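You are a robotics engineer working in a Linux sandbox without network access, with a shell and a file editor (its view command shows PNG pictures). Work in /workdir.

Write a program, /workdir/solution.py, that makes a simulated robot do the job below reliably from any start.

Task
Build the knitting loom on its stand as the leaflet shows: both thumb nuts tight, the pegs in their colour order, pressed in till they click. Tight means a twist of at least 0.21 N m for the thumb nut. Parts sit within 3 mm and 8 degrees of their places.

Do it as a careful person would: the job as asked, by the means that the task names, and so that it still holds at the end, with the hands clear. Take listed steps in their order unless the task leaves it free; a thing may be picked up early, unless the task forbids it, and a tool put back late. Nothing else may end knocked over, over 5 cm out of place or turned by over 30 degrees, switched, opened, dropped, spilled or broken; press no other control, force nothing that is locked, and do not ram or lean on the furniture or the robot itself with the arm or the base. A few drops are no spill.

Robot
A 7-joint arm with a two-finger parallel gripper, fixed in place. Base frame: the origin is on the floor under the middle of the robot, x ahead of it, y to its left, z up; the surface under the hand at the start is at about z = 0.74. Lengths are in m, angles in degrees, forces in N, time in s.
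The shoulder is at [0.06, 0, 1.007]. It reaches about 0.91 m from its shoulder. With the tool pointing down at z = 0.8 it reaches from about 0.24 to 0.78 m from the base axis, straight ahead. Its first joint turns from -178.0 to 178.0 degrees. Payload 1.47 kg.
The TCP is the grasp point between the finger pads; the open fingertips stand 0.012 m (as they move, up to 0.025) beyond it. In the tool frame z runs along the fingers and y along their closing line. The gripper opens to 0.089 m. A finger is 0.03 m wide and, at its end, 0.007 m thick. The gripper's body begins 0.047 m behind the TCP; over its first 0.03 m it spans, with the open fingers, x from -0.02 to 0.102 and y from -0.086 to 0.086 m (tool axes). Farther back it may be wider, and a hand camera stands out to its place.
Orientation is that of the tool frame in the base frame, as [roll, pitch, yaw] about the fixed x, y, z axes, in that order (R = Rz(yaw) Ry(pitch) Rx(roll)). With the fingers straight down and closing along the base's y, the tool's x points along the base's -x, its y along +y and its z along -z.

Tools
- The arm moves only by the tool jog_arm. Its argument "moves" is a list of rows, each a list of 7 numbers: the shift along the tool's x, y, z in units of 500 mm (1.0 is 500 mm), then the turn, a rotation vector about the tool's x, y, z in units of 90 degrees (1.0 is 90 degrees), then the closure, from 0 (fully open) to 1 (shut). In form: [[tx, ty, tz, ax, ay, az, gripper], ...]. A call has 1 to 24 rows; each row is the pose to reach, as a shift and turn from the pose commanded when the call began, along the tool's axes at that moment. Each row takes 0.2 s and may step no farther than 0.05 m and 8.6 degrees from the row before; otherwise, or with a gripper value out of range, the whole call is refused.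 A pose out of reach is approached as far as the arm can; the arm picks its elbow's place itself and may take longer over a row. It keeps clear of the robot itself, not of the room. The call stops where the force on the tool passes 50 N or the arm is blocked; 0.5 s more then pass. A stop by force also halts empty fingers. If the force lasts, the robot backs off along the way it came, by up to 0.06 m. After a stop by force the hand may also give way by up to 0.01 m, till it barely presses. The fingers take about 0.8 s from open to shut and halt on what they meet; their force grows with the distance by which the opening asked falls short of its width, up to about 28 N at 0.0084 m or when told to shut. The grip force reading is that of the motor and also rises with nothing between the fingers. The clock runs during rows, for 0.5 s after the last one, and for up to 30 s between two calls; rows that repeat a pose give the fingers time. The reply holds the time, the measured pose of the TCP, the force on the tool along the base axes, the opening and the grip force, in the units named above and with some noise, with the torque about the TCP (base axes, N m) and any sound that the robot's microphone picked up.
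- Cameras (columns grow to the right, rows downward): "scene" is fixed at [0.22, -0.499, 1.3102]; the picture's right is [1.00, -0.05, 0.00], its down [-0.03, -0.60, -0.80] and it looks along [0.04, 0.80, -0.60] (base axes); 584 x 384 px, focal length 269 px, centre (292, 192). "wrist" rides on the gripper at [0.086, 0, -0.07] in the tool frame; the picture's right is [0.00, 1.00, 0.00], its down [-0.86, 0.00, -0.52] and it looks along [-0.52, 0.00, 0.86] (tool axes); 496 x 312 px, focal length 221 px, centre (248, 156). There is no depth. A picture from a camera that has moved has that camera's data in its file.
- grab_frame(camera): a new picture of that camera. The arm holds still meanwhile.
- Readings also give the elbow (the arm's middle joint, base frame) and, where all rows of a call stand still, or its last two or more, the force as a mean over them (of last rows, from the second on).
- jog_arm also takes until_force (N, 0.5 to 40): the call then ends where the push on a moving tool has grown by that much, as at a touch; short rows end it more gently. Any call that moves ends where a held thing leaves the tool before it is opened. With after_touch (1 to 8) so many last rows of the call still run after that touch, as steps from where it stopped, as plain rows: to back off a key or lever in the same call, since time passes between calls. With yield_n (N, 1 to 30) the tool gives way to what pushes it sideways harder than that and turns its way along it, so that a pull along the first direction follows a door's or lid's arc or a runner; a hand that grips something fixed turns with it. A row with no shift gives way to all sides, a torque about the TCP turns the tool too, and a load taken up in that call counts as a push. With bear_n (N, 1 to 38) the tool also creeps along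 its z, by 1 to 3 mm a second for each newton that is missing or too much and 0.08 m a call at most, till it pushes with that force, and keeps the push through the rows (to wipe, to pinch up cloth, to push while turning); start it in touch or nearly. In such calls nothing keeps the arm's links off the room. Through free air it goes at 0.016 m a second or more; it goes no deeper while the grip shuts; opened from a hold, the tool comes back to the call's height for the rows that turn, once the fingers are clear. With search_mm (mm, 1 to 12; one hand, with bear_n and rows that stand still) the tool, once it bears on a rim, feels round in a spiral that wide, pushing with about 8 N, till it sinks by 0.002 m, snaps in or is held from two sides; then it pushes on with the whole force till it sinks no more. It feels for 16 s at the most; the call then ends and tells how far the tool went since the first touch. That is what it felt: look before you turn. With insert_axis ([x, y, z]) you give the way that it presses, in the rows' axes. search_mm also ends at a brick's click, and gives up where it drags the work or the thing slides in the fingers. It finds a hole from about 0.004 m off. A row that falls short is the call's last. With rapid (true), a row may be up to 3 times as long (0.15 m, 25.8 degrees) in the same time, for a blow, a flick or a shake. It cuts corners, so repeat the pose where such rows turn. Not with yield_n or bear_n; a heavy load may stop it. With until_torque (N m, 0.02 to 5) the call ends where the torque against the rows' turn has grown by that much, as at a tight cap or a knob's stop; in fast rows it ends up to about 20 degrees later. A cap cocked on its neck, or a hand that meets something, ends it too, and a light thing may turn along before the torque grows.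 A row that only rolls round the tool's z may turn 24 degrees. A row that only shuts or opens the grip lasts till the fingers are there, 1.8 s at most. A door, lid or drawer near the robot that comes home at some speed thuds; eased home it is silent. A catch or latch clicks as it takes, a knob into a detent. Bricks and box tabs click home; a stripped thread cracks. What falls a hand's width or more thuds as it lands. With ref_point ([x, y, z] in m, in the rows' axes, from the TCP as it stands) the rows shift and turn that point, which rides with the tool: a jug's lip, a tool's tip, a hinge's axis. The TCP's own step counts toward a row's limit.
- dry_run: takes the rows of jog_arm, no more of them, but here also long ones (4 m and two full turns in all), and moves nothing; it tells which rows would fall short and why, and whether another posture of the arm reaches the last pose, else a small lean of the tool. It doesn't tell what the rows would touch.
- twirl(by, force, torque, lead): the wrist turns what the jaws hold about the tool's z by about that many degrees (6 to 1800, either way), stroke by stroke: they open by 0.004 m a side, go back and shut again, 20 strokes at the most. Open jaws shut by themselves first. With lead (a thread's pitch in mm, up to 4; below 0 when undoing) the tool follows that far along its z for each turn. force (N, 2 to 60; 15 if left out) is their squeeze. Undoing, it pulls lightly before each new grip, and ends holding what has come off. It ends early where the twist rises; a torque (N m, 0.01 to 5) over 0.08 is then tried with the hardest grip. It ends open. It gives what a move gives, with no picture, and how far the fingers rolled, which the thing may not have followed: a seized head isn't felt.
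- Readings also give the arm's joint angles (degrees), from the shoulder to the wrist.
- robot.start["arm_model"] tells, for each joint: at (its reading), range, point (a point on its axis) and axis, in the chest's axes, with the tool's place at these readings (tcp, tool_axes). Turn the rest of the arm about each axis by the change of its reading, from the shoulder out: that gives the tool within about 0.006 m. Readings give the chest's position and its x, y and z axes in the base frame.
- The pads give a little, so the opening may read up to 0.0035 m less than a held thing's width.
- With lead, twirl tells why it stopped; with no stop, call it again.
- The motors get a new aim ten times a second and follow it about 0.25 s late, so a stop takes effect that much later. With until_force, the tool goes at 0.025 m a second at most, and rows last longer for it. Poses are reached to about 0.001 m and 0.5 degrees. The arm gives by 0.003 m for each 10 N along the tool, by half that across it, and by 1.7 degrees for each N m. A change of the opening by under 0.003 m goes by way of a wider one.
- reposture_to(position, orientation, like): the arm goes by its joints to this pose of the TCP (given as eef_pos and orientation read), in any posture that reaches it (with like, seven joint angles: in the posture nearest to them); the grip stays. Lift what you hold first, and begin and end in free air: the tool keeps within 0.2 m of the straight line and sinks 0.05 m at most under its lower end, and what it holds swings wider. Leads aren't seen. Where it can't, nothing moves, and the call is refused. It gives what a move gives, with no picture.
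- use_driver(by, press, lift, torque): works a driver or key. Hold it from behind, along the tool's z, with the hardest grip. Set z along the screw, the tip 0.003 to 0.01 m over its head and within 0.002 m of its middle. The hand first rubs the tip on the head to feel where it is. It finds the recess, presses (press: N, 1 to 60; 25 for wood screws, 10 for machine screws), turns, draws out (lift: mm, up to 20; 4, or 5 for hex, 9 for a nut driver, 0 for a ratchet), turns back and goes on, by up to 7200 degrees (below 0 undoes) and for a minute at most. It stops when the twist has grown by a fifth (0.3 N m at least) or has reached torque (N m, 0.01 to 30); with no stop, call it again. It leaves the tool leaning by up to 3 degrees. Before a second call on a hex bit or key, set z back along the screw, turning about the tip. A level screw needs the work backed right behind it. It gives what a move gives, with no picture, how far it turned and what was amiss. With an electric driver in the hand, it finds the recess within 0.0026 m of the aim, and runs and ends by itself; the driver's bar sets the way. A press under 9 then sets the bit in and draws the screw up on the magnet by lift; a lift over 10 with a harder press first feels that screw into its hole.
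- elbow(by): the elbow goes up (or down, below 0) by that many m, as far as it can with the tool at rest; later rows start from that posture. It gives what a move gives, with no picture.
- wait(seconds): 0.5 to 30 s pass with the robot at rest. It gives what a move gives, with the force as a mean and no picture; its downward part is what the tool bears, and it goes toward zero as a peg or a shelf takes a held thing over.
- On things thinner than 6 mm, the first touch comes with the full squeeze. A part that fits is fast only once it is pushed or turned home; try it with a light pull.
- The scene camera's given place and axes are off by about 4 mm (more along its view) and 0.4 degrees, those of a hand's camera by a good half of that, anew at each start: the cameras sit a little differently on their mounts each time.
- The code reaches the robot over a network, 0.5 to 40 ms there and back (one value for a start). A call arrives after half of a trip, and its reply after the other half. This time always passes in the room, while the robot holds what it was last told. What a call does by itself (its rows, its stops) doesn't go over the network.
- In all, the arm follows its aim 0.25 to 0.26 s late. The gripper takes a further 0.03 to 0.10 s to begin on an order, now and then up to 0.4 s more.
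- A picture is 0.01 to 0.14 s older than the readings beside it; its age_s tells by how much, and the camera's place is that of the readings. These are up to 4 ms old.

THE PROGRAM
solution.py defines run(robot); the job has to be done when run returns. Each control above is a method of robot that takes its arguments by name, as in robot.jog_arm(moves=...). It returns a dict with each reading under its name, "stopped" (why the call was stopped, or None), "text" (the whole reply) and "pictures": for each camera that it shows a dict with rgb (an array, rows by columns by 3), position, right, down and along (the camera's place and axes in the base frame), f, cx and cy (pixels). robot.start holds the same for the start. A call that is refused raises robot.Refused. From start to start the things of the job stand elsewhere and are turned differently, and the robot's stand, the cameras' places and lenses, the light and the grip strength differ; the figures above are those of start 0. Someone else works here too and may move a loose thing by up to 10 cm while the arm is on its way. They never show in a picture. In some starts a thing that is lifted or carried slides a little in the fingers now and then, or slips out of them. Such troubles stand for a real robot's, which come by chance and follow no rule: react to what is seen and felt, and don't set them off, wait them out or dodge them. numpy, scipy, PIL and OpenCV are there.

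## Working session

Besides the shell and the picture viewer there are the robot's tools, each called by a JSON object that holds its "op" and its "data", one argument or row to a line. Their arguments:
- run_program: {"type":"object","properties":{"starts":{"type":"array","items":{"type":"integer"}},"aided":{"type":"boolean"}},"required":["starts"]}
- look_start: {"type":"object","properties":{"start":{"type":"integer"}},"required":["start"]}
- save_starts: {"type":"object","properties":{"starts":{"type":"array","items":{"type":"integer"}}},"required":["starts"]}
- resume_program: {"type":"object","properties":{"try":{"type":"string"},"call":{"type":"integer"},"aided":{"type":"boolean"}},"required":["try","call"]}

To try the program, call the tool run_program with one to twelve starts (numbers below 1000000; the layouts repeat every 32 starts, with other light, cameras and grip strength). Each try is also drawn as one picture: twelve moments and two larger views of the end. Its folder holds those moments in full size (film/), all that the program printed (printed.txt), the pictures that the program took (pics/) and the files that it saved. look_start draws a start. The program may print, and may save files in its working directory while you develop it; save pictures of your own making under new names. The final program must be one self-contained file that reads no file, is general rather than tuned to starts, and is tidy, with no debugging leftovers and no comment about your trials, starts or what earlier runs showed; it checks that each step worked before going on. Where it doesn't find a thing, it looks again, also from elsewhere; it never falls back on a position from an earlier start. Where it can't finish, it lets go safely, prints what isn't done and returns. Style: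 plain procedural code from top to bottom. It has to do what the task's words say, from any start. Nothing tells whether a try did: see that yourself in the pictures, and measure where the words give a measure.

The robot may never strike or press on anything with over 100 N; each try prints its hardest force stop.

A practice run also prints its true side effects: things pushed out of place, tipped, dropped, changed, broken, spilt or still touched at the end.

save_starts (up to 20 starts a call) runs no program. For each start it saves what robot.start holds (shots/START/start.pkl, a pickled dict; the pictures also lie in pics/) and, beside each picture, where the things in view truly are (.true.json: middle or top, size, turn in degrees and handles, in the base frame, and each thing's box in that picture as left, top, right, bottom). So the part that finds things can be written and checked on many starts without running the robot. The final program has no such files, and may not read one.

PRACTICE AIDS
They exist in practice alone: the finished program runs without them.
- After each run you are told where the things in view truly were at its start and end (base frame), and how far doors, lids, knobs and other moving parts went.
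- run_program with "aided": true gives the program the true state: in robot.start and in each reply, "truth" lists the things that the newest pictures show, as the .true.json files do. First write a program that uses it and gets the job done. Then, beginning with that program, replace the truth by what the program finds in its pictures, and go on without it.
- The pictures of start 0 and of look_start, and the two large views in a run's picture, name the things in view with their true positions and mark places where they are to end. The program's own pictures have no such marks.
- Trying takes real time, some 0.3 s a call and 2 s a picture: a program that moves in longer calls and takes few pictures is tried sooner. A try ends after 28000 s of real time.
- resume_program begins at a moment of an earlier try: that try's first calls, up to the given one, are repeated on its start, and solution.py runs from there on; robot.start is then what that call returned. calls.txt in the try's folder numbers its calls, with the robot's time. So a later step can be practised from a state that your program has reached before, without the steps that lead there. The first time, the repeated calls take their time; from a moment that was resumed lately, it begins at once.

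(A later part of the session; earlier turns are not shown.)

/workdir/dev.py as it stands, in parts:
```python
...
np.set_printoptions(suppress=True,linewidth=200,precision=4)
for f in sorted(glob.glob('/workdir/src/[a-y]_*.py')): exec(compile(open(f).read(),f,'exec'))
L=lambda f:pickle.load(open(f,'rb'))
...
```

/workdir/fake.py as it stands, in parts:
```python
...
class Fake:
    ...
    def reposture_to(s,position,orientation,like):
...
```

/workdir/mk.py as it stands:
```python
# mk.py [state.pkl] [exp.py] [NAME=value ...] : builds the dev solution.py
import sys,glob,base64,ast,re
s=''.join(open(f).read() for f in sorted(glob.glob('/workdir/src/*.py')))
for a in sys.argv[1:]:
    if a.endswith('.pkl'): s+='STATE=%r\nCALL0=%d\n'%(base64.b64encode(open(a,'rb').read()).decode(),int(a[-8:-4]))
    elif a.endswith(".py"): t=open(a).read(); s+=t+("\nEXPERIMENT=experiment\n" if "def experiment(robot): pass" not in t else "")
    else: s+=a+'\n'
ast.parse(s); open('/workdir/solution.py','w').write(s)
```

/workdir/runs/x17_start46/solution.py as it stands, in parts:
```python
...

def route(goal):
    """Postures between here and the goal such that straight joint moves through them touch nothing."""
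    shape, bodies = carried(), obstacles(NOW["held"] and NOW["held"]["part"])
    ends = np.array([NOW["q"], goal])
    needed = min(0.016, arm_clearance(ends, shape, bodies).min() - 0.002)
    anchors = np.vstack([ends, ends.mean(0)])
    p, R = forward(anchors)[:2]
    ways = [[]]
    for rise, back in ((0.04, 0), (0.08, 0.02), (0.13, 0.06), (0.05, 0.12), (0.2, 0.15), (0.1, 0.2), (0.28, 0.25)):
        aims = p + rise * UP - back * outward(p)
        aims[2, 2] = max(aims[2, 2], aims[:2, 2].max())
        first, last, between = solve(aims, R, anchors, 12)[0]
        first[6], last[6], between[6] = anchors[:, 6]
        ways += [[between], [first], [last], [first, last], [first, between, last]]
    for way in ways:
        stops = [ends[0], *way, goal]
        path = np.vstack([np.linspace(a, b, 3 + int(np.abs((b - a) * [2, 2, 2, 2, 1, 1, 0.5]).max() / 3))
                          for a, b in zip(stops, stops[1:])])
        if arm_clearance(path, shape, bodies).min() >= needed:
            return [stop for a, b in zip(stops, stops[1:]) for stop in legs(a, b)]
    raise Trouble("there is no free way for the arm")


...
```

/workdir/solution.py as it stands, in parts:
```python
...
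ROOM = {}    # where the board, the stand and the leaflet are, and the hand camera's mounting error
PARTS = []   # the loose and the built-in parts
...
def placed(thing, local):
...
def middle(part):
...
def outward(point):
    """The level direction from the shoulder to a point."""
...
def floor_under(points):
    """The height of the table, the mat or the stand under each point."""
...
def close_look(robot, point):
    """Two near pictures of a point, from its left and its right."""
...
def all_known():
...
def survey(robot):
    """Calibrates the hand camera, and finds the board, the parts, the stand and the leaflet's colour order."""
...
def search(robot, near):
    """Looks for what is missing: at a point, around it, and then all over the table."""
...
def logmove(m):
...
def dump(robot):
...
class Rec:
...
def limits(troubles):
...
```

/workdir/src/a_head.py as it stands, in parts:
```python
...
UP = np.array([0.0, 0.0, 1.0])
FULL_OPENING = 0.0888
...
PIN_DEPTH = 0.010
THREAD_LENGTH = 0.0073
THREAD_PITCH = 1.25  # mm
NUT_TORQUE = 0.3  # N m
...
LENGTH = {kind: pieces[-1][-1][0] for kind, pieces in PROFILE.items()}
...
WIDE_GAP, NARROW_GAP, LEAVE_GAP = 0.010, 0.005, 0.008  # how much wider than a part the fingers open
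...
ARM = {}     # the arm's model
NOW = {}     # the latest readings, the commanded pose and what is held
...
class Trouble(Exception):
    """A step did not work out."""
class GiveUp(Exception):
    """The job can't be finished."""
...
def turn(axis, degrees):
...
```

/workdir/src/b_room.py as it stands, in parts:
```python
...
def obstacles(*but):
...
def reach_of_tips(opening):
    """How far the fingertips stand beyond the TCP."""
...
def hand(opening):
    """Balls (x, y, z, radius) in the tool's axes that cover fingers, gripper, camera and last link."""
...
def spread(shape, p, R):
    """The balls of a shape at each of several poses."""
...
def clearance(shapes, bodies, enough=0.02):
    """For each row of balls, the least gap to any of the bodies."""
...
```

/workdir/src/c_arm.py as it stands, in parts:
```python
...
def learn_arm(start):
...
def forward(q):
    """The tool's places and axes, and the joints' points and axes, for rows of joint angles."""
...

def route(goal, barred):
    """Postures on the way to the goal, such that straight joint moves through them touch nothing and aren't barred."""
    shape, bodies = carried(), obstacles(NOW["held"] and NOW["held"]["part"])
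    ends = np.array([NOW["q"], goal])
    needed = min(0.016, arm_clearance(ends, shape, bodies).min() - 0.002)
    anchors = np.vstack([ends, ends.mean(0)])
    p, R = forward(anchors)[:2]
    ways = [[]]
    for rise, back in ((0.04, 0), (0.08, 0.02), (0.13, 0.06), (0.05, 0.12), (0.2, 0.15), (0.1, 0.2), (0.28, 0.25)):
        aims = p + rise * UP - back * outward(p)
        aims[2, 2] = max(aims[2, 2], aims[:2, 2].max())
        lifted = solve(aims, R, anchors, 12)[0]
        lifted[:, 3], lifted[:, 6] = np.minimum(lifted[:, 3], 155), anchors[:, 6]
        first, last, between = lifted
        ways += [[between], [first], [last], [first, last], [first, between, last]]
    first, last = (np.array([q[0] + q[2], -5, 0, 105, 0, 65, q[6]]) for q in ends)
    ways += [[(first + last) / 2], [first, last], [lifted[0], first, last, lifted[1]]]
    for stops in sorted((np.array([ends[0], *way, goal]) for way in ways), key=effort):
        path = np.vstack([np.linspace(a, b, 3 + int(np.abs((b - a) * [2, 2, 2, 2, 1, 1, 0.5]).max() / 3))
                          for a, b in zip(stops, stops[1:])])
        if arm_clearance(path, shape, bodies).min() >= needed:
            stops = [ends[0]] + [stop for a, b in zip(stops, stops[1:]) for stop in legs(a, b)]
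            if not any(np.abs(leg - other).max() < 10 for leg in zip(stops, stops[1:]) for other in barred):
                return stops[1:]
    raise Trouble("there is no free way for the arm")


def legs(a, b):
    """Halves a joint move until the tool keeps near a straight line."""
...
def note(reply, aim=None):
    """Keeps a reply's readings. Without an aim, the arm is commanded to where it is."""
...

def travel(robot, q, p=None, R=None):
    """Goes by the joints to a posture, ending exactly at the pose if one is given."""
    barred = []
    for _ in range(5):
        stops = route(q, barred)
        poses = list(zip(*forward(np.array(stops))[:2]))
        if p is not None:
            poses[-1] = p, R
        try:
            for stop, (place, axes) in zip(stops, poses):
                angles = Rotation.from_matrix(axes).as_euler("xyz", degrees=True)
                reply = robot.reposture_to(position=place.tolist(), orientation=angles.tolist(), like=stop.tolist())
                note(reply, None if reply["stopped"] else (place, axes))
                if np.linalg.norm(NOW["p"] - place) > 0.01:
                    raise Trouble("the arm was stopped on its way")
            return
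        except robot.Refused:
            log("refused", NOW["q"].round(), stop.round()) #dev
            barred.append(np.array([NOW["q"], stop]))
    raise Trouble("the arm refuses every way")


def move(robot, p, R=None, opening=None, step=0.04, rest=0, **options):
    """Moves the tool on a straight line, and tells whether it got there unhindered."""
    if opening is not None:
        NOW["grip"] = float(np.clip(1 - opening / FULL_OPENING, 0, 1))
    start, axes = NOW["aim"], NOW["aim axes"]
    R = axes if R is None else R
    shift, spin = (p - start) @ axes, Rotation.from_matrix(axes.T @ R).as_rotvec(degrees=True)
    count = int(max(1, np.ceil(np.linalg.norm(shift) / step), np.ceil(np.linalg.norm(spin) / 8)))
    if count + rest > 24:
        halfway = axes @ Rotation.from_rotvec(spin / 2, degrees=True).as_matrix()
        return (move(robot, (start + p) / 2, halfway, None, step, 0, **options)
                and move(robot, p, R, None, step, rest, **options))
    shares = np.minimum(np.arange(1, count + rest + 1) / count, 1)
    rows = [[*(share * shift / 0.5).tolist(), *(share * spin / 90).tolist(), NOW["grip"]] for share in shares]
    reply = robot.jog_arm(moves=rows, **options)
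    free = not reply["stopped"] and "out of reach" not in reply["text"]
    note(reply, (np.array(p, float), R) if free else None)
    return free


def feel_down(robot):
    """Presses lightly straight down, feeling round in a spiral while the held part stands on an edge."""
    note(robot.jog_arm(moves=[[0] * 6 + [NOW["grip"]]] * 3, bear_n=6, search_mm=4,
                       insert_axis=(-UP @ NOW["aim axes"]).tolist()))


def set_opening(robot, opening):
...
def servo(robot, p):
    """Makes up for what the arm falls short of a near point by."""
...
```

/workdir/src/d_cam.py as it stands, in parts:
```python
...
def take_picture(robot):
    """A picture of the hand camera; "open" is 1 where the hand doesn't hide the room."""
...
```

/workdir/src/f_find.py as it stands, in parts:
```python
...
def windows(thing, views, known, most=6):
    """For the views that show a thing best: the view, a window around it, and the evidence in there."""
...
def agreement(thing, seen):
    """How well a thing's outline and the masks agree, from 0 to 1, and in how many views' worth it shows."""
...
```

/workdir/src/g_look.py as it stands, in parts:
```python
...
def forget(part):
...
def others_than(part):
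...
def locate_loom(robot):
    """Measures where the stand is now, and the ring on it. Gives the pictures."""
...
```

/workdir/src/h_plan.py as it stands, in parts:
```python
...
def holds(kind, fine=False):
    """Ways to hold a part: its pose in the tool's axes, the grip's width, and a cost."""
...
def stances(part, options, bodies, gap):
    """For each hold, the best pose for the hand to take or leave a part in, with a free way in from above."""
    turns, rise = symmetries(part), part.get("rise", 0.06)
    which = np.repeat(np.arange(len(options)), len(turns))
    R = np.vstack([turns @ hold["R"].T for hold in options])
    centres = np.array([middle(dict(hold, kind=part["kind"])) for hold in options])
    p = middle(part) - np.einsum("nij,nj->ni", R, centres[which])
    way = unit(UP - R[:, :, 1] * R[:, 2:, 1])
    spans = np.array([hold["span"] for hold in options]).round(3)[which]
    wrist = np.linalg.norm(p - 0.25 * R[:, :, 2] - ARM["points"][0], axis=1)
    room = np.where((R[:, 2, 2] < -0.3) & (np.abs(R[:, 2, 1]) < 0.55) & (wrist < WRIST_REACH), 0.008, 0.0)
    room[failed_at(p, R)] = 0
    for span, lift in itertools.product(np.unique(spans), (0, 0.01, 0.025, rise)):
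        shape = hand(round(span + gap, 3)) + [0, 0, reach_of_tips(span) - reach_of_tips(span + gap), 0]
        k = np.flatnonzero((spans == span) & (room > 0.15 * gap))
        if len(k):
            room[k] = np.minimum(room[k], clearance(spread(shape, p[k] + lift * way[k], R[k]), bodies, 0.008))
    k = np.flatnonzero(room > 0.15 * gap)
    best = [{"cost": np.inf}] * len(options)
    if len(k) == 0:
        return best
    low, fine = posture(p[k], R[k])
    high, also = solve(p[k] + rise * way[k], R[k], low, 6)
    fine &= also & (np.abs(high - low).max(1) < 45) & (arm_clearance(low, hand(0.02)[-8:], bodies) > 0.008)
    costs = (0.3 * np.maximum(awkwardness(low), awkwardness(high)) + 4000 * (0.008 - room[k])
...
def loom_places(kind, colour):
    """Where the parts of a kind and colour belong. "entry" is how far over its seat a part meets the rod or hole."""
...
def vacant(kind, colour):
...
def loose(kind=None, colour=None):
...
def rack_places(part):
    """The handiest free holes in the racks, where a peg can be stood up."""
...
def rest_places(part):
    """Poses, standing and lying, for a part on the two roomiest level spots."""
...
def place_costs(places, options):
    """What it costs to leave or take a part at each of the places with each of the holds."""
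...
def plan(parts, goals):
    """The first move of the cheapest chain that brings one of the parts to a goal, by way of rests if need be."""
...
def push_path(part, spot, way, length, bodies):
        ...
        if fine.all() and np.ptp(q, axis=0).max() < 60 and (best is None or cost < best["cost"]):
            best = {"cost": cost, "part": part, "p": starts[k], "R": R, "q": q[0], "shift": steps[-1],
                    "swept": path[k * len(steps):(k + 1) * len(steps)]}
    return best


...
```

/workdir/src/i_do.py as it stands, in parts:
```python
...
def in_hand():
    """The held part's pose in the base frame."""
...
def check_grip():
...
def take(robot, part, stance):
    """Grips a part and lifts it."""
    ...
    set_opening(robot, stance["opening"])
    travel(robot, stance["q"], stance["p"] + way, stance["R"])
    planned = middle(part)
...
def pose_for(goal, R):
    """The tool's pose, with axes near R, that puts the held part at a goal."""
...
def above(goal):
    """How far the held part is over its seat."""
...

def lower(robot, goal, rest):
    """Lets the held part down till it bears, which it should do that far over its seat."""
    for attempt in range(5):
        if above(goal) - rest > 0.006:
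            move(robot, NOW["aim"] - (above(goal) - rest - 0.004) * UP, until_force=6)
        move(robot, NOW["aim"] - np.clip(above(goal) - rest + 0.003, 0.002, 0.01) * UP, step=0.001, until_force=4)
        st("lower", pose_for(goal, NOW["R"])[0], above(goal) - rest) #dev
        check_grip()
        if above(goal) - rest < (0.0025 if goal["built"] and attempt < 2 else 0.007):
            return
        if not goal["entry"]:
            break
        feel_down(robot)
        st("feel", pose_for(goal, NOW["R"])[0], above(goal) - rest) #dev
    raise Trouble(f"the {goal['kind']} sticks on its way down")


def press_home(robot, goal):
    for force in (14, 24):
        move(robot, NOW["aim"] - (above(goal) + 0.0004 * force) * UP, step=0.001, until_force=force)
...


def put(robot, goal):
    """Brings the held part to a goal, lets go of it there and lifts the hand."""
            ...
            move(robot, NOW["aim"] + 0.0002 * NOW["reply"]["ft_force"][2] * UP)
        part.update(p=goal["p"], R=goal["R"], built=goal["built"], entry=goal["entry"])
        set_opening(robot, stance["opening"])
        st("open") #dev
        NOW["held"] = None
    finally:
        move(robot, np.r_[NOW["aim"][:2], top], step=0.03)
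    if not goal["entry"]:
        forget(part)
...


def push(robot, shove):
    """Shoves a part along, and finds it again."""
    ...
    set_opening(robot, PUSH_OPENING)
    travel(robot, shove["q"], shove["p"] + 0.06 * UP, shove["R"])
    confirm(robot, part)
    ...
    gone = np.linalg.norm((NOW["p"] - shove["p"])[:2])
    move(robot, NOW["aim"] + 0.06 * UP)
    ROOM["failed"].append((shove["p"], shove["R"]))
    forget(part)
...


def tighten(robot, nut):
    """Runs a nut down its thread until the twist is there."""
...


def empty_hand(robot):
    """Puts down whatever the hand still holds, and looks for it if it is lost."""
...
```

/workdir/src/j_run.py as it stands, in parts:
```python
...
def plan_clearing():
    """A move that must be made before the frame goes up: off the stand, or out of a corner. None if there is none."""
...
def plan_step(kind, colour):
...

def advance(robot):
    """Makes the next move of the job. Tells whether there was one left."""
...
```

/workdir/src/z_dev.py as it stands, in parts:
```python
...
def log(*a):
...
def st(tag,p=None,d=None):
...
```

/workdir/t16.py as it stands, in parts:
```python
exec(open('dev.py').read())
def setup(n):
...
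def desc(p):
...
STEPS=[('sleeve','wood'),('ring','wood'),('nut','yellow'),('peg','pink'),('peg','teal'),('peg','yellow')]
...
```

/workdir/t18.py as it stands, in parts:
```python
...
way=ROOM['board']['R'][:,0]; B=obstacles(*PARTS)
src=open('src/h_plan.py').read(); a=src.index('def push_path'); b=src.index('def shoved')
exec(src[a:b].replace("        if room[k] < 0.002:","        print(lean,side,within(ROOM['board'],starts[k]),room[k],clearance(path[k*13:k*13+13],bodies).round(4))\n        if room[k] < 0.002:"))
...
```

View /workdir/v/a.png

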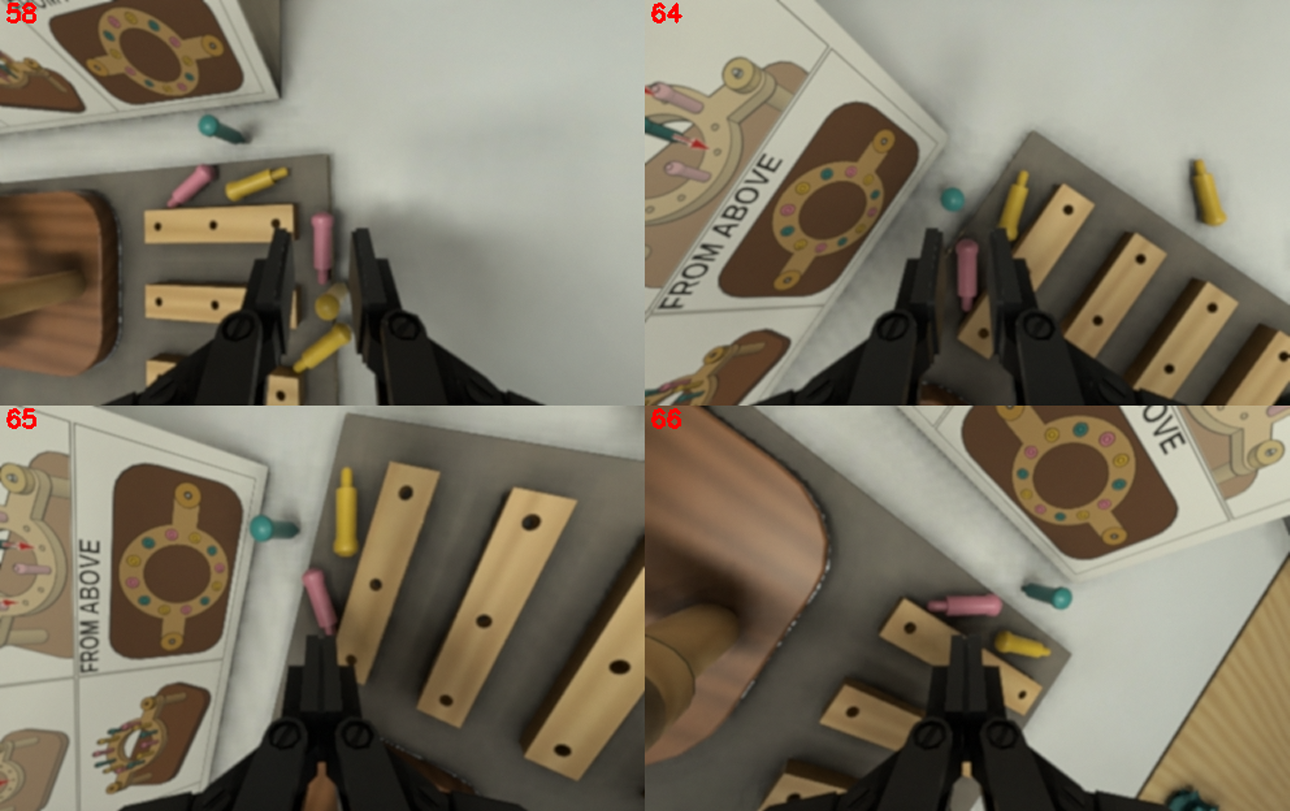

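```bash
cd /workdir && python3 - <<'EOF'
def sub(f,a,b):
    s=open(f).read(); assert s.count(a)==1,(f,a,s.count(a)); open(f,'w').write(s.replace(a,b))
sub('src/h_plan.py','''    spans = np.array([hold["span"] for hold in options]).round(3)[which]
''','''    spans, widths = np.array([[hold["span"], hold["width"]] for hold in options]).round(3)[which].T
''')
sub('src/h_plan.py','''    for span, lift in itertools.product(np.unique(spans), (0, 0.01, 0.025, rise)):
        shape = hand(round(span + gap, 3)) + [0, 0, reach_of_tips(span) - reach_of_tips(span + gap), 0]
        k = np.flatnonzero((spans == span) & (room > 0.15 * gap))
        if len(k):
            room[k] = np.minimum(room[k], clearance(spread(shape, p[k] + lift * way[k], R[k]), bodies, 0.008))
''','''    for openings, lifts in ((spans + gap, (0, 0.01, 0.025, rise)), (widths, (0, 0.015))):
        for opening, lift in itertools.product(np.unique(openings), lifts):
            k = np.flatnonzero((openings == opening) & (room > 0.15 * gap))
            if len(k):
                shapes = spread(hand(round(opening, 3)), p[k] + lift * way[k], R[k])
                room[k] = np.minimum(room[k], clearance(shapes, bodies, 0.008))
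''')
sub('src/c_arm.py','search_mm=4','search_mm=3')
s=open('src/i_do.py').read()
a=s.index('def lower('); b=s.index('def put(')
s=s[:a]+'''def lower(robot, goal, rest):
    """Lets the held part down till it bears, which it should do that far over its seat."""
    for _ in range(6):
        if above(goal) - rest > 0.006:
            move(robot, NOW["aim"] - (above(goal) - rest - 0.004) * UP, until_force=6)
        free = move(robot, NOW["aim"] - np.clip(above(goal) - rest + 0.003, 0.002, 0.01) * UP, step=0.001, until_force=4)
        st("lower", pose_for(goal, NOW["R"])[0], above(goal) - rest) #dev
        check_grip()
        if above(goal) - rest < (0.001 if free else 0.007):
            return
        if not free and not goal["entry"]:
            break
        if not free:
            feel_down(robot)
            st("feel", pose_for(goal, NOW["R"])[0], above(goal) - rest) #dev
    raise Trouble(f"the {goal['kind']} sticks on its way down")


'''+s[b:]
s=s.replace('''            press_home(robot, goal)
''','''            move(robot, NOW["aim"] - (above(goal) + 0.007) * UP, step=0.001, until_force=15)
            st("press", None, above(goal)) #dev
''')
s=s.replace('''built=goal["built"], entry=goal["entry"])
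''','''built=goal["built"], entry=goal["entry"], fast=NOW["clicked"])
''')
a=s.index('def tighten('); b=s.index('def empty_hand(')
s=s[:a]+'''def come_over(robot, part, hold, opening):
    """Brings the fingers over a built-in part and checks that it is there. Gives the pose for that hold."""
    for attempt in range(2):
        stance = stances(dict(part, rise=0.04), [hold], obstacles(part), NARROW_GAP)[0]
        if "hold" not in stance:
            raise Trouble(f"the {part['kind']} on the loom is out of reach")
        set_opening(robot, opening)
        travel(robot, stance["q"], stance["p"] + stance["way"], stance["R"])
        view = take_picture(robot)
        match, shown = agreement(part, windows(part, [view], others_than(part)))
        log("come over", match, shown) #dev
        if match > 0.4 or shown < 0.3:
            return stance["p"]
        if attempt == 0:
            locate_loom(robot)
    forget(part)
    raise Trouble(f"a {part['kind']} isn't where it was put")


def press_home(robot, peg):
    """Presses a peg that stands in its hole on the head, with a fingertip, till it clicks."""
    hold = {"p": np.array([0, 0.0035, reach_of_tips(0) + LENGTH["peg"] + 0.008]), "R": turn([0, 1, 0], 180),
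            "width": 0, "span": 0}
    p, NOW["clicked"] = come_over(robot, peg, hold, 0.0), False
    if move(robot, p, until_force=6):
        servo(robot, p)
    for _ in range(4):
        force = NOW["reply"]["ft_force"][2]
        if not NOW["clicked"] and force < 28:
            move(robot, NOW["aim"] - (0.005 + max(NOW["p"][2] - p[2] + 0.008, 0)) * UP, step=0.001, until_force=32 - force)
            st("thumb", p - 0.008 * UP) #dev
    peg["fast"] = NOW["clicked"]
    move(robot, NOW["aim"] + 0.05 * UP)
    if not peg["fast"]:
        peg.update(built=False, entry=PIN_DEPTH)
        raise Trouble("the peg doesn't click in")


def tighten(robot, nut):
    """Runs a nut down its thread until the twist is there."""
    hold = holds("nut")[0]
    left = max(THREAD_LENGTH - nut.get("turned", 0) / 360000 * THREAD_PITCH, 0)
    nut["p"] = np.r_[nut["p"][:2], loom_places("nut", "yellow")[0]["p"][2] + left]
    p = come_over(robot, nut, hold, hold["span"] + LEAVE_GAP)
    if move(robot, p, until_force=6):
        servo(robot, p)
        for _ in range(4):
            reply = note(robot.twirl(by=900, lead=THREAD_PITCH, torque=NUT_TORQUE, force=30))
            st("twirl", p) #dev
            NOW["grip"] = 1 - NOW["opening"] / FULL_OPENING
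            nut["turned"] = nut.get("turned", 0) + abs(reply["fingers rolled"])
            nut["fast"] = "rose to the torque" in reply["text"] and nut["turned"] > 1400
            if nut["fast"]:
                nut["p"] = nut["p"] - left * UP
                break
    move(robot, NOW["aim"] + 0.03 * UP)
    if not nut["fast"]:
        raise Trouble("the nut doesn't come tight")


'''+s[b:]
open('src/i_do.py','w').write(s)
EOF
cat > e2.py <<'EOF'
def begin(robot):
    def go(q):
        q=np.array(q,float); p,R,pts,_=forward(q[None])
        try:
            r=robot.reposture_to(position=p[0].tolist(),like=q.tolist(),orientation=Rotation.from_matrix(R[0]).as_euler('xyz',degrees=True).tolist())
            note(r); log(q,p[0],'wrist',pts[0,4],'->',np.array(r['joint angles']).round(),r['stopped'])
        except robot.Refused as e:
            log(q,p[0],'wrist',pts[0,4],'REFUSED')
            sh=(p[0]-NOW['p'])@NOW['R']; sp=Rotation.from_matrix(NOW['R'].T@R[0]).as_rotvec(degrees=True)
            try: log('   dry',robot.dry_run(moves=[[*(sh/.5),*(sp/90),0.8]])['text'][:300])
            except Exception as e: log('   dry',e)
    move(robot,NOW['aim'],opening=.02,rest=1)
    go([42,-12,12,128,6,27,1])
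    go([33,18,20,150,-6,-47,-6])
    go([33,5,20,140,-6,-20,-6])
    go([33,18,20,150,-6,-47,-6])
    go([33,10,20,145,-6,-35,-6])
    go([33,18,20,150,-6,-47,-6])
    go([33,10,20,140,-6,-47,-6])
    go([33,18,20,150,-6,-47,-6])
    go([33,18,20,150,-6,-40,-6])
    go([33,18,20,150,-6,-47,-6])
    go([42,-12,12,128,6,27,1])
    go([33,10,20,145,-6,-35,-6])
    go([42,-12,12,128,6,27,1])
    go([33,10,20,140,-6,-47,-6])
    go([33,10,20,140,-6,-60,-6])
    raise GiveUp('x')
def experiment(robot): pass
EOF
python3 mk.py e2.py
```

```text
(no output)
```

{"op": "run_program", "data": {
  "starts": [103],
  "aided": true
}}

```text
start 103: the program ran to its end; ended at 27 s after 16 calls; force stops 0; side effects: none; picture: runs/026_start103/film.png
truly, at the start (base frame, m): loom ring middle [0.23, 0.589, 0.756], turned -5.0 degrees; wooden sleeve middle [0.291, 0.233, 0.767], turned 96.0 degrees; wooden sleeve middle [0.157, 0.365, 0.749], turned 132.0 degrees; thumb nut middle [0.346, 0.337, 0.756], turned -68.0 degrees; thumb nut middle [0.24, 0.282, 0.747], turned 162.0 degrees; pink loom peg middle [0.686, 0.189, 0.755], turned 132.0 degrees; teal loom peg middle [0.513, 0.109, 0.755], turned 8.0 degrees; yellow loom peg middle [0.686, 0.255, 0.755], turned -118.0 degrees; pink loom peg middle [0.373, 0.153, 0.763], turned 14.0 degrees; teal loom peg middle [0.334, 0.208, 0.763], turned -124.0 degrees; yellow loom peg middle [0.672, 0.163, 0.763], turned -165.0 degrees; pink loom peg middle [0.612, 0.052, 0.763], turned -104.0 degrees; teal loom peg middle [0.697, 0.293, 0.763], turned 152.0 degrees; yellow loom peg middle [0.61, 0.168, 0.755], turned 72.0 degrees; pink loom peg middle [0.646, 0.294, 0.755], turned 79.0 degrees; teal loom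 peg middle [0.559, 0.005, 0.763], turned -117.0 degrees
truly, at the end (base frame, m): loom ring middle [0.23, 0.589, 0.756], turned -5.0 degrees; wooden sleeve middle [0.291, 0.233, 0.767], turned 96.0 degrees; wooden sleeve middle [0.157, 0.365, 0.749], turned 132.0 degrees; thumb nut middle [0.346, 0.337, 0.756], turned -68.0 degrees; thumb nut middle [0.24, 0.282, 0.747], turned 162.0 degrees; pink loom peg middle [0.686, 0.189, 0.755], turned 132.0 degrees; teal loom peg middle [0.513, 0.109, 0.755], turned 8.0 degrees; yellow loom peg middle [0.686, 0.255, 0.755], turned -118.0 degrees; yellow loom peg middle [0.672, 0.163, 0.763], turned -165.0 degrees; pink loom peg middle [0.612, 0.052, 0.763], turned -104.0 degrees; teal loom peg middle [0.697, 0.293, 0.763], turned 152.0 degrees; yellow loom peg middle [0.61, 0.168, 0.755], turned 72.0 degrees; pink loom peg middle [0.646, 0.294, 0.755], turned 79.0 degrees; teal loom peg middle [0.559, 0.005, 0.763], turned -117.0 degrees; loom stand middle [0.451, 0.387, 0.801], turned -45.0 degrees; loom leaflet middle [0.663, 0.506, 0.873], turned -46.0 degrees
Stopped: x
troubles 0
```

```bash
cd /workdir && cat runs/026_start103/log.txt | sed 's/ \+/ /g' | cut -c1-330; python3 - <<'EOF'
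from dev import *
d=L('runs/025_start85/a45.pkl')
print([ (t['name'],t['centre'],t['tilt']) for t in d['truth'] if 'nut' in t['name']])
EOF
```

```text
5s c2 a-1 [ 42. -12. 12. 128. 6. 27. 1.] [0.37 0.44 1.07] wrist [0.25 0.27 1.22] -> [ 44. -12. 10. 128. 5. 27. 2.] None
7s c3 a-1 [ 33. 18. 20. 150. -6. -47. -6.] [0.36 0.45 0.9 ] wrist [0.23 0.23 0.96] -> [ 34. 18. 19. 150. -6. -47. -6.] None
8s c4 a-1 [ 33. 5. 20. 140. -6. -20. -6.] [0.4 0.48 0.98] wrist [0.26 0.27 1.06] -> [ 33. 5. 20. 140. -7. -20. -5.] None
10s c5 a-1 [ 33. 18. 20. 150. -6. -47. -6.] [0.36 0.45 0.9 ] wrist [0.23 0.23 0.96] -> [ 34. 18. 20. 150. -6. -47. -6.] None
11s c6 a-1 [ 33. 10. 20. 145. -6. -35. -6.] [0.39 0.47 0.96] wrist [0.25 0.25 1.01] -> [ 33. 10. 20. 145. -7. -35. -5.] None
12s c7 a-1 [ 33. 18. 20. 150. -6. -47. -6.] [0.36 0.45 0.9 ] wrist [0.23 0.23 0.96] -> [ 33. 18. 20. 150. -7. -47. -6.] None
13s c8 a-1 [ 33. 10. 20. 140. -6. -47. -6.] [0.4 0.49 1.05] wrist [0.27 0.27 1.03] -> [ 33. 10. 20. 140. -5. -47. -7.] None
15s c9 a-1 [ 33. 18. 20. 150. -6. -47. -6.] [0.36 0.45 0.9 ] wrist [0.23 0.23 0.96] -> [ 33. 18. 20. 150. -6. -46. -6.] None
16s c10 a-1 [ 33. 18. 20. 150. -6. -40. -6.] [0.36 0.44 0.87] wrist [0.23 0.23 0.96] -> [ 33. 18. 20. 150. -6. -40. -6.] None
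18s c11 a-1 [ 33. 18. 20. 150. -6. -47. -6.] [0.36 0.45 0.9 ] wrist [0.23 0.23 0.96] -> [ 33. 18. 20. 150. -6. -47. -6.] None
20s c12 a-1 [ 42. -12. 12. 128. 6. 27. 1.] [0.37 0.44 1.07] wrist [0.25 0.27 1.22] -> [ 41. -12. 13. 128. 7. 27. 1.] None
22s c13 a-1 [ 33. 10. 20. 145. -6. -35. -6.] [0.39 0.47 0.96] wrist [0.25 0.25 1.01] -> [ 32. 10. 21. 145. -4. -35. -7.] None
24s c14 a-1 [ 42. -12. 12. 128. 6. 27. 1.] [0.37 0.44 1.07] wrist [0.25 0.27 1.22] -> [ 40. -12. 14. 128. 6. 27. 1.] None
26s c15 a-1 [ 33. 10. 20. 140. -6. -47. -6.] [0.4 0.49 1.05] wrist [0.27 0.27 1.03] -> [ 33. 10. 20. 140. -6. -47. -6.] None
27s c16 a-1 [ 33. 10. 20. 140. -6. -60. -6.] [0.4 0.48 1.11] wrist [0.27 0.27 1.03] -> [ 33. 10. 20. 140. -6. -60. -6.] None
[('thumb nut', [0.281, 0.292, 0.756], 0), ('thumb nut', [0.557, 0.268, 0.85], 0)]
```

```bash
cd /workdir && python3 - <<'EOF'
def sub(f,a,b,n=1):
    s=open(f).read(); assert s.count(a)==n,(f,a,s.count(a)); open(f,'w').write(s.replace(a,b))
sub('src/c_arm.py','''def route(goal, barred):
    """Postures on the way to the goal, such that straight joint moves through them touch nothing and aren't barred."""''','''def route(goal):
    """Postures between here and the goal such that straight joint moves through them touch nothing."""''')
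sub('src/c_arm.py','''            stops = [ends[0]] + [stop for a, b in zip(stops, stops[1:]) for stop in legs(a, b)]
            if not any(np.abs(leg - other).max() < 10 for leg in zip(stops, stops[1:]) for other in barred):
                return stops[1:]
''','''            return [stop for a, b in zip(stops, stops[1:]) for stop in legs(a, b)]
''')
s=open('src/c_arm.py').read()
a=s.index('def travel('); b=s.index('def move(')
s=s[:a]+'''def travel(robot, q, p, R):
    """Goes by the joints to a posture with that tool pose. A leg that the arm refuses is jogged slowly."""
    stops = route(q)
    poses = list(zip(*forward(np.array(stops))[:2]))[:-1] + [(p, R)]
    for stop, (place, axes) in zip(stops, poses):
        angles = Rotation.from_matrix(axes).as_euler("xyz", degrees=True)
        try:
            reply = robot.reposture_to(position=place.tolist(), orientation=angles.tolist(), like=stop.tolist())
            note(reply, None if reply["stopped"] else (place, axes))
        except robot.Refused:
            log("refused", NOW["q"].round(), stop.round()) #dev
            for pose in [*zip(*forward(np.linspace(NOW["q"], stop, 5)[1:-1])[:2]), (place, axes)]:
                if not move(robot, *pose, until_force=10):
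                    break
            st("jogged", place); log(NOW["q"].round()) #dev
        if np.linalg.norm(NOW["p"] - place) > (0.01 if place is p else 0.04):
            raise Trouble("the arm was stopped on its way")


def approach(robot, stance):
    """Travels to the start of a stance's way in. A stance that can't be got to is noted as failed."""
    try:
        travel(robot, stance["q"], stance["p"] + stance["way"], stance["R"])
    except Trouble:
        ROOM["failed"].append((stance["p"], stance["R"]))
        raise


'''+s[b:]
open('src/c_arm.py','w').write(s)
sub('src/i_do.py','''travel(robot, stance["q"], stance["p"] + stance["way"], stance["R"])''','approach(robot, stance)',2)
sub('src/i_do.py','''travel(robot, stance["q"], stance["p"] + way, stance["R"])''','approach(robot, stance)')
sub('src/i_do.py','''travel(robot, shove["q"], shove["p"] + 0.06 * UP, shove["R"])''','approach(robot, shove)')
sub('src/h_plan.py','''"R": R, "q": q[0], "shift": steps[-1],
                    "swept"''','''"R": R, "q": q[0], "way": steps[0], "shift": steps[-1],
                    "swept"''')
sub('src/i_do.py','''    move(robot, NOW["aim"] + 0.06 * UP)
    ROOM["failed"]''','''    move(robot, NOW["aim"] + shove["way"])
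    ROOM["failed"]''')
sub('src/i_do.py','''        NOW["held"] = None
    finally:''','''        NOW["held"] = None
        if goal["built"]:
            ROOM["failed"] = []
    finally:''')
s=open('src/j_run.py').read()
a=s.index('def advance(')
s=s[:a]+'''def fasten(robot):
    """Tightens a nut, or presses home a peg, that is on the loom but not yet fast. Tells whether there was one."""
    for part in PARTS:
        if part["built"] and part["kind"] in ("nut", "peg") and not part["fast"]:
            (tighten if part["kind"] == "nut" else press_home)(robot, part)
            return True
    return False


def inspect(robot):
    """Tells whether pictures of the loom show every peg and nut in its place, and forgets those that they don't."""
    views = locate_loom(robot) + close_look(robot, placed(ROOM["stand"], [0, 0, 0.11]))
    for part in [part for part in PARTS if part["kind"] in ("nut", "peg")]:
        match, shown = agreement(part, windows(part, views, others_than(part)))
        log("inspect", desc(part), match, shown) #dev
        if match < 0.3 and shown > 0.5:
            forget(part)
    return all_known()


def advance(robot, kind, colour):
    """Makes the next move of a step of the leaflet."""
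    if not loose(kind, colour):
        search(robot, None)
        if not loose(kind, colour):
            raise GiveUp(f"a {colour} {kind} is nowhere to be found")
    move = plan_clearing() if len(vacant(*STEPS[0])) == 2 else None
    if move is None and (kind != "peg" or len(vacant(*STEPS[3])) == 4):
        locate_loom(robot)
    move = move or plan_step(kind, colour)
    if move is None:
        ROOM["failed"] = []
        for part in loose(kind, colour):
            forget(part)
            search(robot, middle(part))
        raise Trouble(f"there is no way to grip a {colour} {kind}")
    logmove(move) #dev
    NOW.update(known=len(PARTS), target=middle(move["part"]))
    if "shift" in move:
        push(robot, move)
    else:
        take(robot, move["part"], move["take"])
        put(robot, move["goal"])


def build(robot):
    """Works through the leaflet. After a mishap it empties the hand, looks for what is lost and goes on."""
    troubles, upset = 0, False
    for _ in range(150):
        dump(robot); limits(troubles) #dev
        try:
            if upset:
                empty_hand(robot)
                if len(PARTS) < NOW["known"]:
                    search(robot, NOW["target"])
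                upset = False
            if fasten(robot):
                continue
            step = next((step for step in STEPS if vacant(*step)), None)
            if step:
                advance(robot, *step)
            elif inspect(robot):
                return
        except Trouble as trouble:
            log("TROUBLE", trouble) #dev
            print("Mishap:", trouble)
            troubles, upset = troubles + 1, True
            if troubles > 25:
                break
    raise GiveUp("too much went wrong")


def withdraw(robot):
    """Sets down anything still in the hand, and lifts the hand clear."""
    if NOW["held"]:
        set_down(robot)
    move(robot, NOW["aim"] + 0.05 * UP - 0.02 * outward(NOW["aim"]), until_force=8)


def report():
    if "plan" not in ROOM:
        print("Not done: the loom, as a whole.")
        return
    for kind, colour in STEPS:
        built = [part for part in PARTS if part["built"] and (part["kind"], part["colour"]) == (kind, colour)]
        left = len(vacant(kind, colour)) + sum(kind in ("nut", "peg") and not part["fast"] for part in built)
        if left:
            print(f"Not done: {left} x {colour} {kind}.")


def run(robot):
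    robot = Rec(robot) #dev
    learn_arm(robot.start)
    NOW.update(held=None, grip=0.0, known=0, target=None)
    ROOM["failed"] = []
    note(robot.start)
    try:
        begin(robot) #dev survey(robot)
        build(robot)
        print("The loom is built.")
    except (Trouble, GiveUp, robot.Refused) as trouble:
        print("Stopped:", trouble)
        report()
    withdraw(robot)


'''
open('src/j_run.py','w').write(s)
s=open('src/i_do.py').read()
a=s.index('def empty_hand(')
s=s[:a]+'''def set_down(robot):
    """Lowers what the hand holds straight down till it bears, lets go and lifts the hand. Gives the place."""
    where, top = middle(in_hand()), max(NOW["aim"][2], ROOM["board"]["p"][2] + 0.1)
    if NOW["opening"] > 0.004:
        move(robot, NOW["aim"] - (where[2] - ROOM["board"]["p"][2]) * UP, until_force=4)
    set_opening(robot, NOW["held"]["span"] + LEAVE_GAP)
    forget(NOW["held"]["part"])
    NOW["held"] = None
    move(robot, np.r_[NOW["aim"][:2], top])
    return np.r_[where[:2], floor_under(where[None])[0] + 0.01]


def empty_hand(robot):
    """Puts down whatever the hand still holds, and looks for it if it is lost."""
    if NOW["held"] and NOW["opening"] > 0.004:
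        move(robot, NOW["aim"] + 0.03 * UP)
        for goal in rack_places(NOW["held"]["part"]) + rest_places(NOW["held"]["part"]):
            try:
                check_grip()
                return put(robot, goal)
            except Trouble:
                if NOW["held"] is None:
                    return
    if NOW["held"]:
        search(robot, set_down(robot))


'''
open('src/i_do.py','w').write(s)
EOF
sed -i 's/NOW.update(held=None, grip=0.0, known=0, target=None)/NOW.update(held=None, grip=0.0, known=0, target=None)/' src/j_run.py
python3 mk.py && python3 -m pyflakes solution.py 2>&1 | head; export OMP_NUM_THREADS=1; ls lay; (timeout 550 python3 t16.py 0 1 2 3 4 5 6 7 8 9 10 11 > tmp/p1.txt &  timeout 550 python3 t16.py 12 13 14 15 16 17 18 19 25 26 27 29 > tmp/p2.txt; wait); cat tmp/p1.txt tmp/p2.txt | cut -c1-260
```

```text
python3.13: No module named pyflakes
0.pkl
1.pkl
10.pkl
11.pkl
12.pkl
13.pkl
14.pkl
15.pkl
16.pkl
17.pkl
18.pkl
19.pkl
2.pkl
25.pkl
26.pkl
27.pkl
29.pkl
3.pkl
4.pkl
5.pkl
6.pkl
7.pkl
8.pkl
9.pkl
0 44s s0 s0 r0 n0 n0 p-30 p70 p70>S p45 p-30 p90e>S p30 p-45 p90e>S p30 p90e>S p30>R 
1 31s s0 s0 r0 n0 n0 p-45 p70>S p45 p45n>S p-30 p90en>S p-45>R BAD tpeg(0.270,0.067,0.016 r0.63 t89 az19):---
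2 35s s0 s0 r0 n0 n0 p70 p90>S p45 p-15 p-90>S p30 p-135>S p-70 p90en>S p30 
3 33s s0 s0 r0 n0 n120>S n-70>S n0 p-60 p90e>S p-45 p70 p-45 p-45 p60 p-120>S p-60>R 
4 36s s0 s0 r0 n0 n0>S n0 p30 p30 p45 p-60 p30 p-90>S p30 p90e>S p30>R BAD tpeg(0.154,-0.009,0.017 r0.47 t91 az116):---
5 27s s0 s0 r0 n0 n0 p-60 p120>S p45 p30 p90e>S p30>R BAD tpeg(0.211,-0.040,0.016 r0.48 t84 az-176):---
6 34s s0 s150 r0 n0 n0>S n0 p-30 p-30 p-150>S p-60 p-60 p120>S p30 p-45 p120>S p30 p90e>S p-45 BAD ypeg(0.231,-0.044,0.016 r0.64 t88 az-151):---
7 29s s0 s120 r0 n0 n0 p-120n>S p-45 p-120n>S p-45 p30 p-45 p90e>S p-45 BAD ypeg(0.270,0.007,0.016 r0.56 t85 az28):---
8 28s s0 s0 r0 n0 n135>S n70>S n0 p-15 p-15 p-60 p120>S p-30 p30 p120>S p-30>R 
9 11s s0 s-15 r0 n0 n0 p-15 p-15>R BAD ppeg(0.150,-0.011,0.016 r0.53 t88 az109):---
10 29s s-15 s-15 r0 n0 n-30>S n0 p-15 p-45 p-60 p60 p90e>S p-45 p-30 p30 BAD ypeg(0.268,0.179,0.006 r0.89 t86 az-75):TNL ypeg(0.320,0.164,0.024 r0.88 t0 az-99):TNL
11 26s s0 s0 r0 n0 n0>S n0 p-15 p30 p-45 p30 p70>S p45>R BAD ppeg(0.234,0.069,0.016 r0.64 t88 az-166):---
12 50s s-15 s150 r0 n0 n0 p-45 p-120>S p-60 p90e>S p-45 p30 p120>S p-30 p-90>S p-60 p120>S p60 BAD ypeg(0.194,0.065,0.016 r0.68 t90 az-14):---
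13 35s s0 s120 r0 n0>S n0 n45>S n0 p-15 p120>S p-30 p-60 p-45 p-60 p90e>S p30 p-30 p-15 p-45>R 
14 29s s0 s0 r0 n0 n45>S n0 p70 p90e>S p-45 p45 p120>S p45 p-45 p-70>S p30 
15 20s s0 s0 r0 n0 n0>S n0 p70 p70 p-30 BAD ppeg(0.251,-0.043,0.016 r0.46 t88 az172):--- ypeg(0.266,0.005,0.016 r0.49 t90 az11):---
16 23s s0 s45 r0 n0 n30 p30 p120>S p45 p15 p45 p-70>S p30 BAD ypeg(0.214,0.064,0.016 r0.62 t86 az176):---
17 20s s0 s0 r0 n0 n0>S n0 p-30 p-60 p45 p-60 p60 p45>R BAD tpeg(0.167,0.010,0.016 r0.62 t86 az139):---
18 42s s0 s-60 r0 n0 n0>S n0 p-30 p90e>S p-45 p-70n>S p-45 p-30 p-70>S p30 p-30 p60 p-45 p30>R 
19 29s s0 s0 r0 n0 n0 p-15 p-30 p30>R p30 p45 p90e>S p30 p-30 p45 p90e>S p30>R 
25 25s s-60 s-60 r0 n0 n70>S n0 p45 p-45 p-90>S p-60 p-30 p-60>R p70>S p45>R 
26 23s s0 s0 r0 n0 n0>S n0 p-60 p-30 p90e>S p45 p-15 p60 BAD ypeg(0.239,-0.050,0.016 r0.50 t86 az-174):---
27 45s s0 s120 r0 n0 n0>S n0 p45 p-45 p90e>S p-45 p-120>S p-60 p-15 p-60 p-30 p90en>S p30 p30 p-70>S p-60 p120>S p-30>R 
29 23s s0 s0 r0 n0>S n0 n-15>S n0 p45 p90e>S p-45 p30 p90en>S p30 p120>S p45>R BAD ppeg(0.252,-0.101,0.016 r0.39 t86 az159):---
```

```bash
cd /workdir && export OMP_NUM_THREADS=1; sed 's#/workdir/src/#/workdir/old/src_ctx5_start/#' dev.py > tmp/devold.py; sed "s#open('dev.py')#open('tmp/devold.py')#" t16.py > tmp/t16old.py; python3 tmp/t16old.py 10 | cut -c1-300; cat t17.py; python3 - <<'EOF'
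exec(open('t16.py').read().split("if __name__")[0])
setup(10)
print(ROOM['board'],ARM['points'][0],ROOM['stand']['p'])
for p in PARTS: print(desc(p))
for g in loom_places('peg','yellow'): print(desc(g))
EOF
```

```text
10 18s s-15 s-15 r0 n0 n-30>S n0 p-15 p-45 p-60 p60 p90e>S p30 p-30 p30 p-45 p30 
exec(open('t16.py').read().split("if __name__")[0])
for n in map(int,sys.argv[1:]):
    setup(n); t0=time.time()
    frame=[b for k,c in STEPS[:3] for g in loom_places(k,c) for b in part_solids(g)]
    for p in loose():
      for it in range(4):
        later=obstacles(*PARTS)+(frame if p['kind'] not in('ring','sleeve') else [])
        if can_take(p,later,WIDE_GAP) or can_take(p,later,NARROW_GAP,True): break
        t=time.time(); m=plan_freeing(p,later)
        if m is None: print(n,desc(p),'NONE'); break
        if 'shift' in m:
            print(n,desc(p),'push',m['part'] is p,(m['shift']@ROOM['board']['R']).round(3),'lean',round(angle(m['R'][:,2],-UP)),within(ROOM['board'],m['p']).round(3),round(m['cost']),f'{time.time()-t:.0f}s',flush=True); break
        print(n,desc(p),'aside',desc(m['part']),desc(m['goal']),f'{time.time()-t:.0f}s'); m['part'].update(p=m['goal']['p'],R=m['goal']['R'])
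{'p': array([0.5216, 0.4589, 0.7396]), 'R': array([[ 0.707 ,  0.7072,  0.    ],
       [-0.7072,  0.707 ,  0.    ],
       [ 0.    ,  0.    ,  1.    ]])} [0.0598 0.0002 1.0071] [0.5578 0.4934 0.7665]
wring(-0.298,-0.059,0.016 r0.66 t0 az130)
ppeg(0.319,-0.009,0.024 r0.72 t0 az94)
ppeg(0.193,-0.153,0.011 r0.51 t70 az82)
ppeg(0.329,-0.065,0.024 r0.67 t0 az170)
ppeg(-0.093,-0.157,0.024 r0.50 t0 az164)
tpeg(0.198,-0.105,0.016 r0.59 t85 az169)
tpeg(0.277,-0.130,0.016 r0.58 t89 az7)
tpeg(0.110,-0.163,0.024 r0.50 t0 az14)
tpeg(0.148,0.038,0.024 r0.71 t54 az-178)
wsleeve(0.362,-0.013,0.028 r0.73 t0 az0)
wsleeve(-0.067,-0.108,0.037 r0.55 t0 az-16)
ynut(0.186,0.135,0.016 r0.81 t0 az-76)
ypeg(0.268,0.179,0.006 r0.89 t86 az-75)
ynut(-0.162,-0.042,0.016 r0.63 t0 az21)
ypeg(0.320,0.164,0.024 r0.88 t0 az-99)
ypeg(0.341,0.111,0.024 r0.84 t0 az-125)
ypeg(-0.043,-0.053,0.016 r0.62 t86 az-87)
ypeg(0.015,0.103,0.109 r0.75 t0 az-61)
ypeg(-0.052,0.064,0.109 r0.72 t0 az-61)
ypeg(-0.013,-0.003,0.109 r0.65 t0 az-61)
ypeg(0.054,0.036,0.109 r0.69 t0 az-61)
```

```bash
cd /workdir && export OMP_NUM_THREADS=1; cat > t25.py <<'EOF'
exec(open('t16.py').read().split("if __name__")[0])
setup(10)
for kind,col in STEPS:
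    for k in range(14):
        goals=vacant(kind,col)
        if not goals: break
        m=plan(loose(kind,col),goals)
        if m is None: break
        g=m['goal']
        if kind=='peg': print(desc(m['part']),m['take']['hold']['lean'],desc(g),round(m['cost']))
        m['part'].update(p=g['p'],R=g['R'],built=g['built'])
H=holds('peg')
for g in goals:
    c=place_costs([g],H)[0]; print(desc(g),[(h['lean'],round(x)) for h,x in zip(H,c) if x<np.inf])
for p in loose():
    for gap in (.01,.005): print(desc(p),gap,[(h['lean'],round(s['cost'])) for h,s in zip(H,stances(p,H,obstacles(p),gap)) if 'hold' in s])
EOF
python3 t25.py | cut -c1-400
```

```text
ppeg(-0.093,-0.157,0.024 r0.50 t0 az164) 0 ppeg(0.016,-0.003,0.109 r0.65 t0 az-61) 62
ppeg(0.329,-0.065,0.024 r0.67 t0 az170) 0 ppeg(-0.052,0.036,0.109 r0.69 t0 az-61) 63
ppeg(0.319,-0.009,0.024 r0.72 t0 az94) -15 ppeg(-0.013,0.103,0.109 r0.75 t0 az-61) 104
ppeg(0.193,-0.153,0.011 r0.51 t70 az82) -45 ppeg(0.054,0.064,0.109 r0.72 t0 az-61) 113
tpeg(0.110,-0.163,0.024 r0.50 t0 az14) 0 tpeg(-0.037,0.011,0.109 r0.66 t0 az-61) 63
tpeg(0.277,-0.130,0.016 r0.58 t89 az7) -60 tpeg(0.040,0.011,0.109 r0.66 t0 az-61) 152
tpeg(0.148,0.038,0.024 r0.71 t54 az-178) 60 tpeg(-0.038,0.089,0.109 r0.74 t0 az-61) 167
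tpeg(0.198,-0.105,0.016 r0.59 t85 az169) 90 tpeg(-0.220,-0.090,0.016 r0.60 t90 az-159) 354
tpeg(-0.220,-0.090,0.016 r0.60 t90 az-159) -45 tpeg(0.040,0.089,0.109 r0.74 t0 az-61) 162
ypeg(0.341,0.111,0.024 r0.84 t0 az-125) -30 ypeg(-0.013,-0.003,0.109 r0.65 t0 az-61) 126
ypeg(-0.043,-0.053,0.016 r0.62 t86 az-87) 30 ypeg(0.054,0.036,0.109 r0.69 t0 az-61) 139
ypeg(0.015,0.103,0.109 r0.75 t0 az-61) []
ypeg(-0.052,0.064,0.109 r0.72 t0 az-61) []
ypeg(0.268,0.179,0.006 r0.89 t86 az-75) 0.01 [(30, 27)]
ypeg(0.268,0.179,0.006 r0.89 t86 az-75) 0.005 [(30, 27)]
ypeg(0.320,0.164,0.024 r0.88 t0 az-99) 0.01 [(-45, 8), (-45, 6), (-45, 10), (-45, 5), (-60, 21), (-60, 4), (-60, 4), (-70, 30), (-70, 38)]
ypeg(0.320,0.164,0.024 r0.88 t0 az-99) 0.005 [(-45, 8), (-45, 6), (-45, 10), (-45, 5), (-60, 21), (-60, 4), (-60, 4), (-70, 30), (-70, 38)]
```

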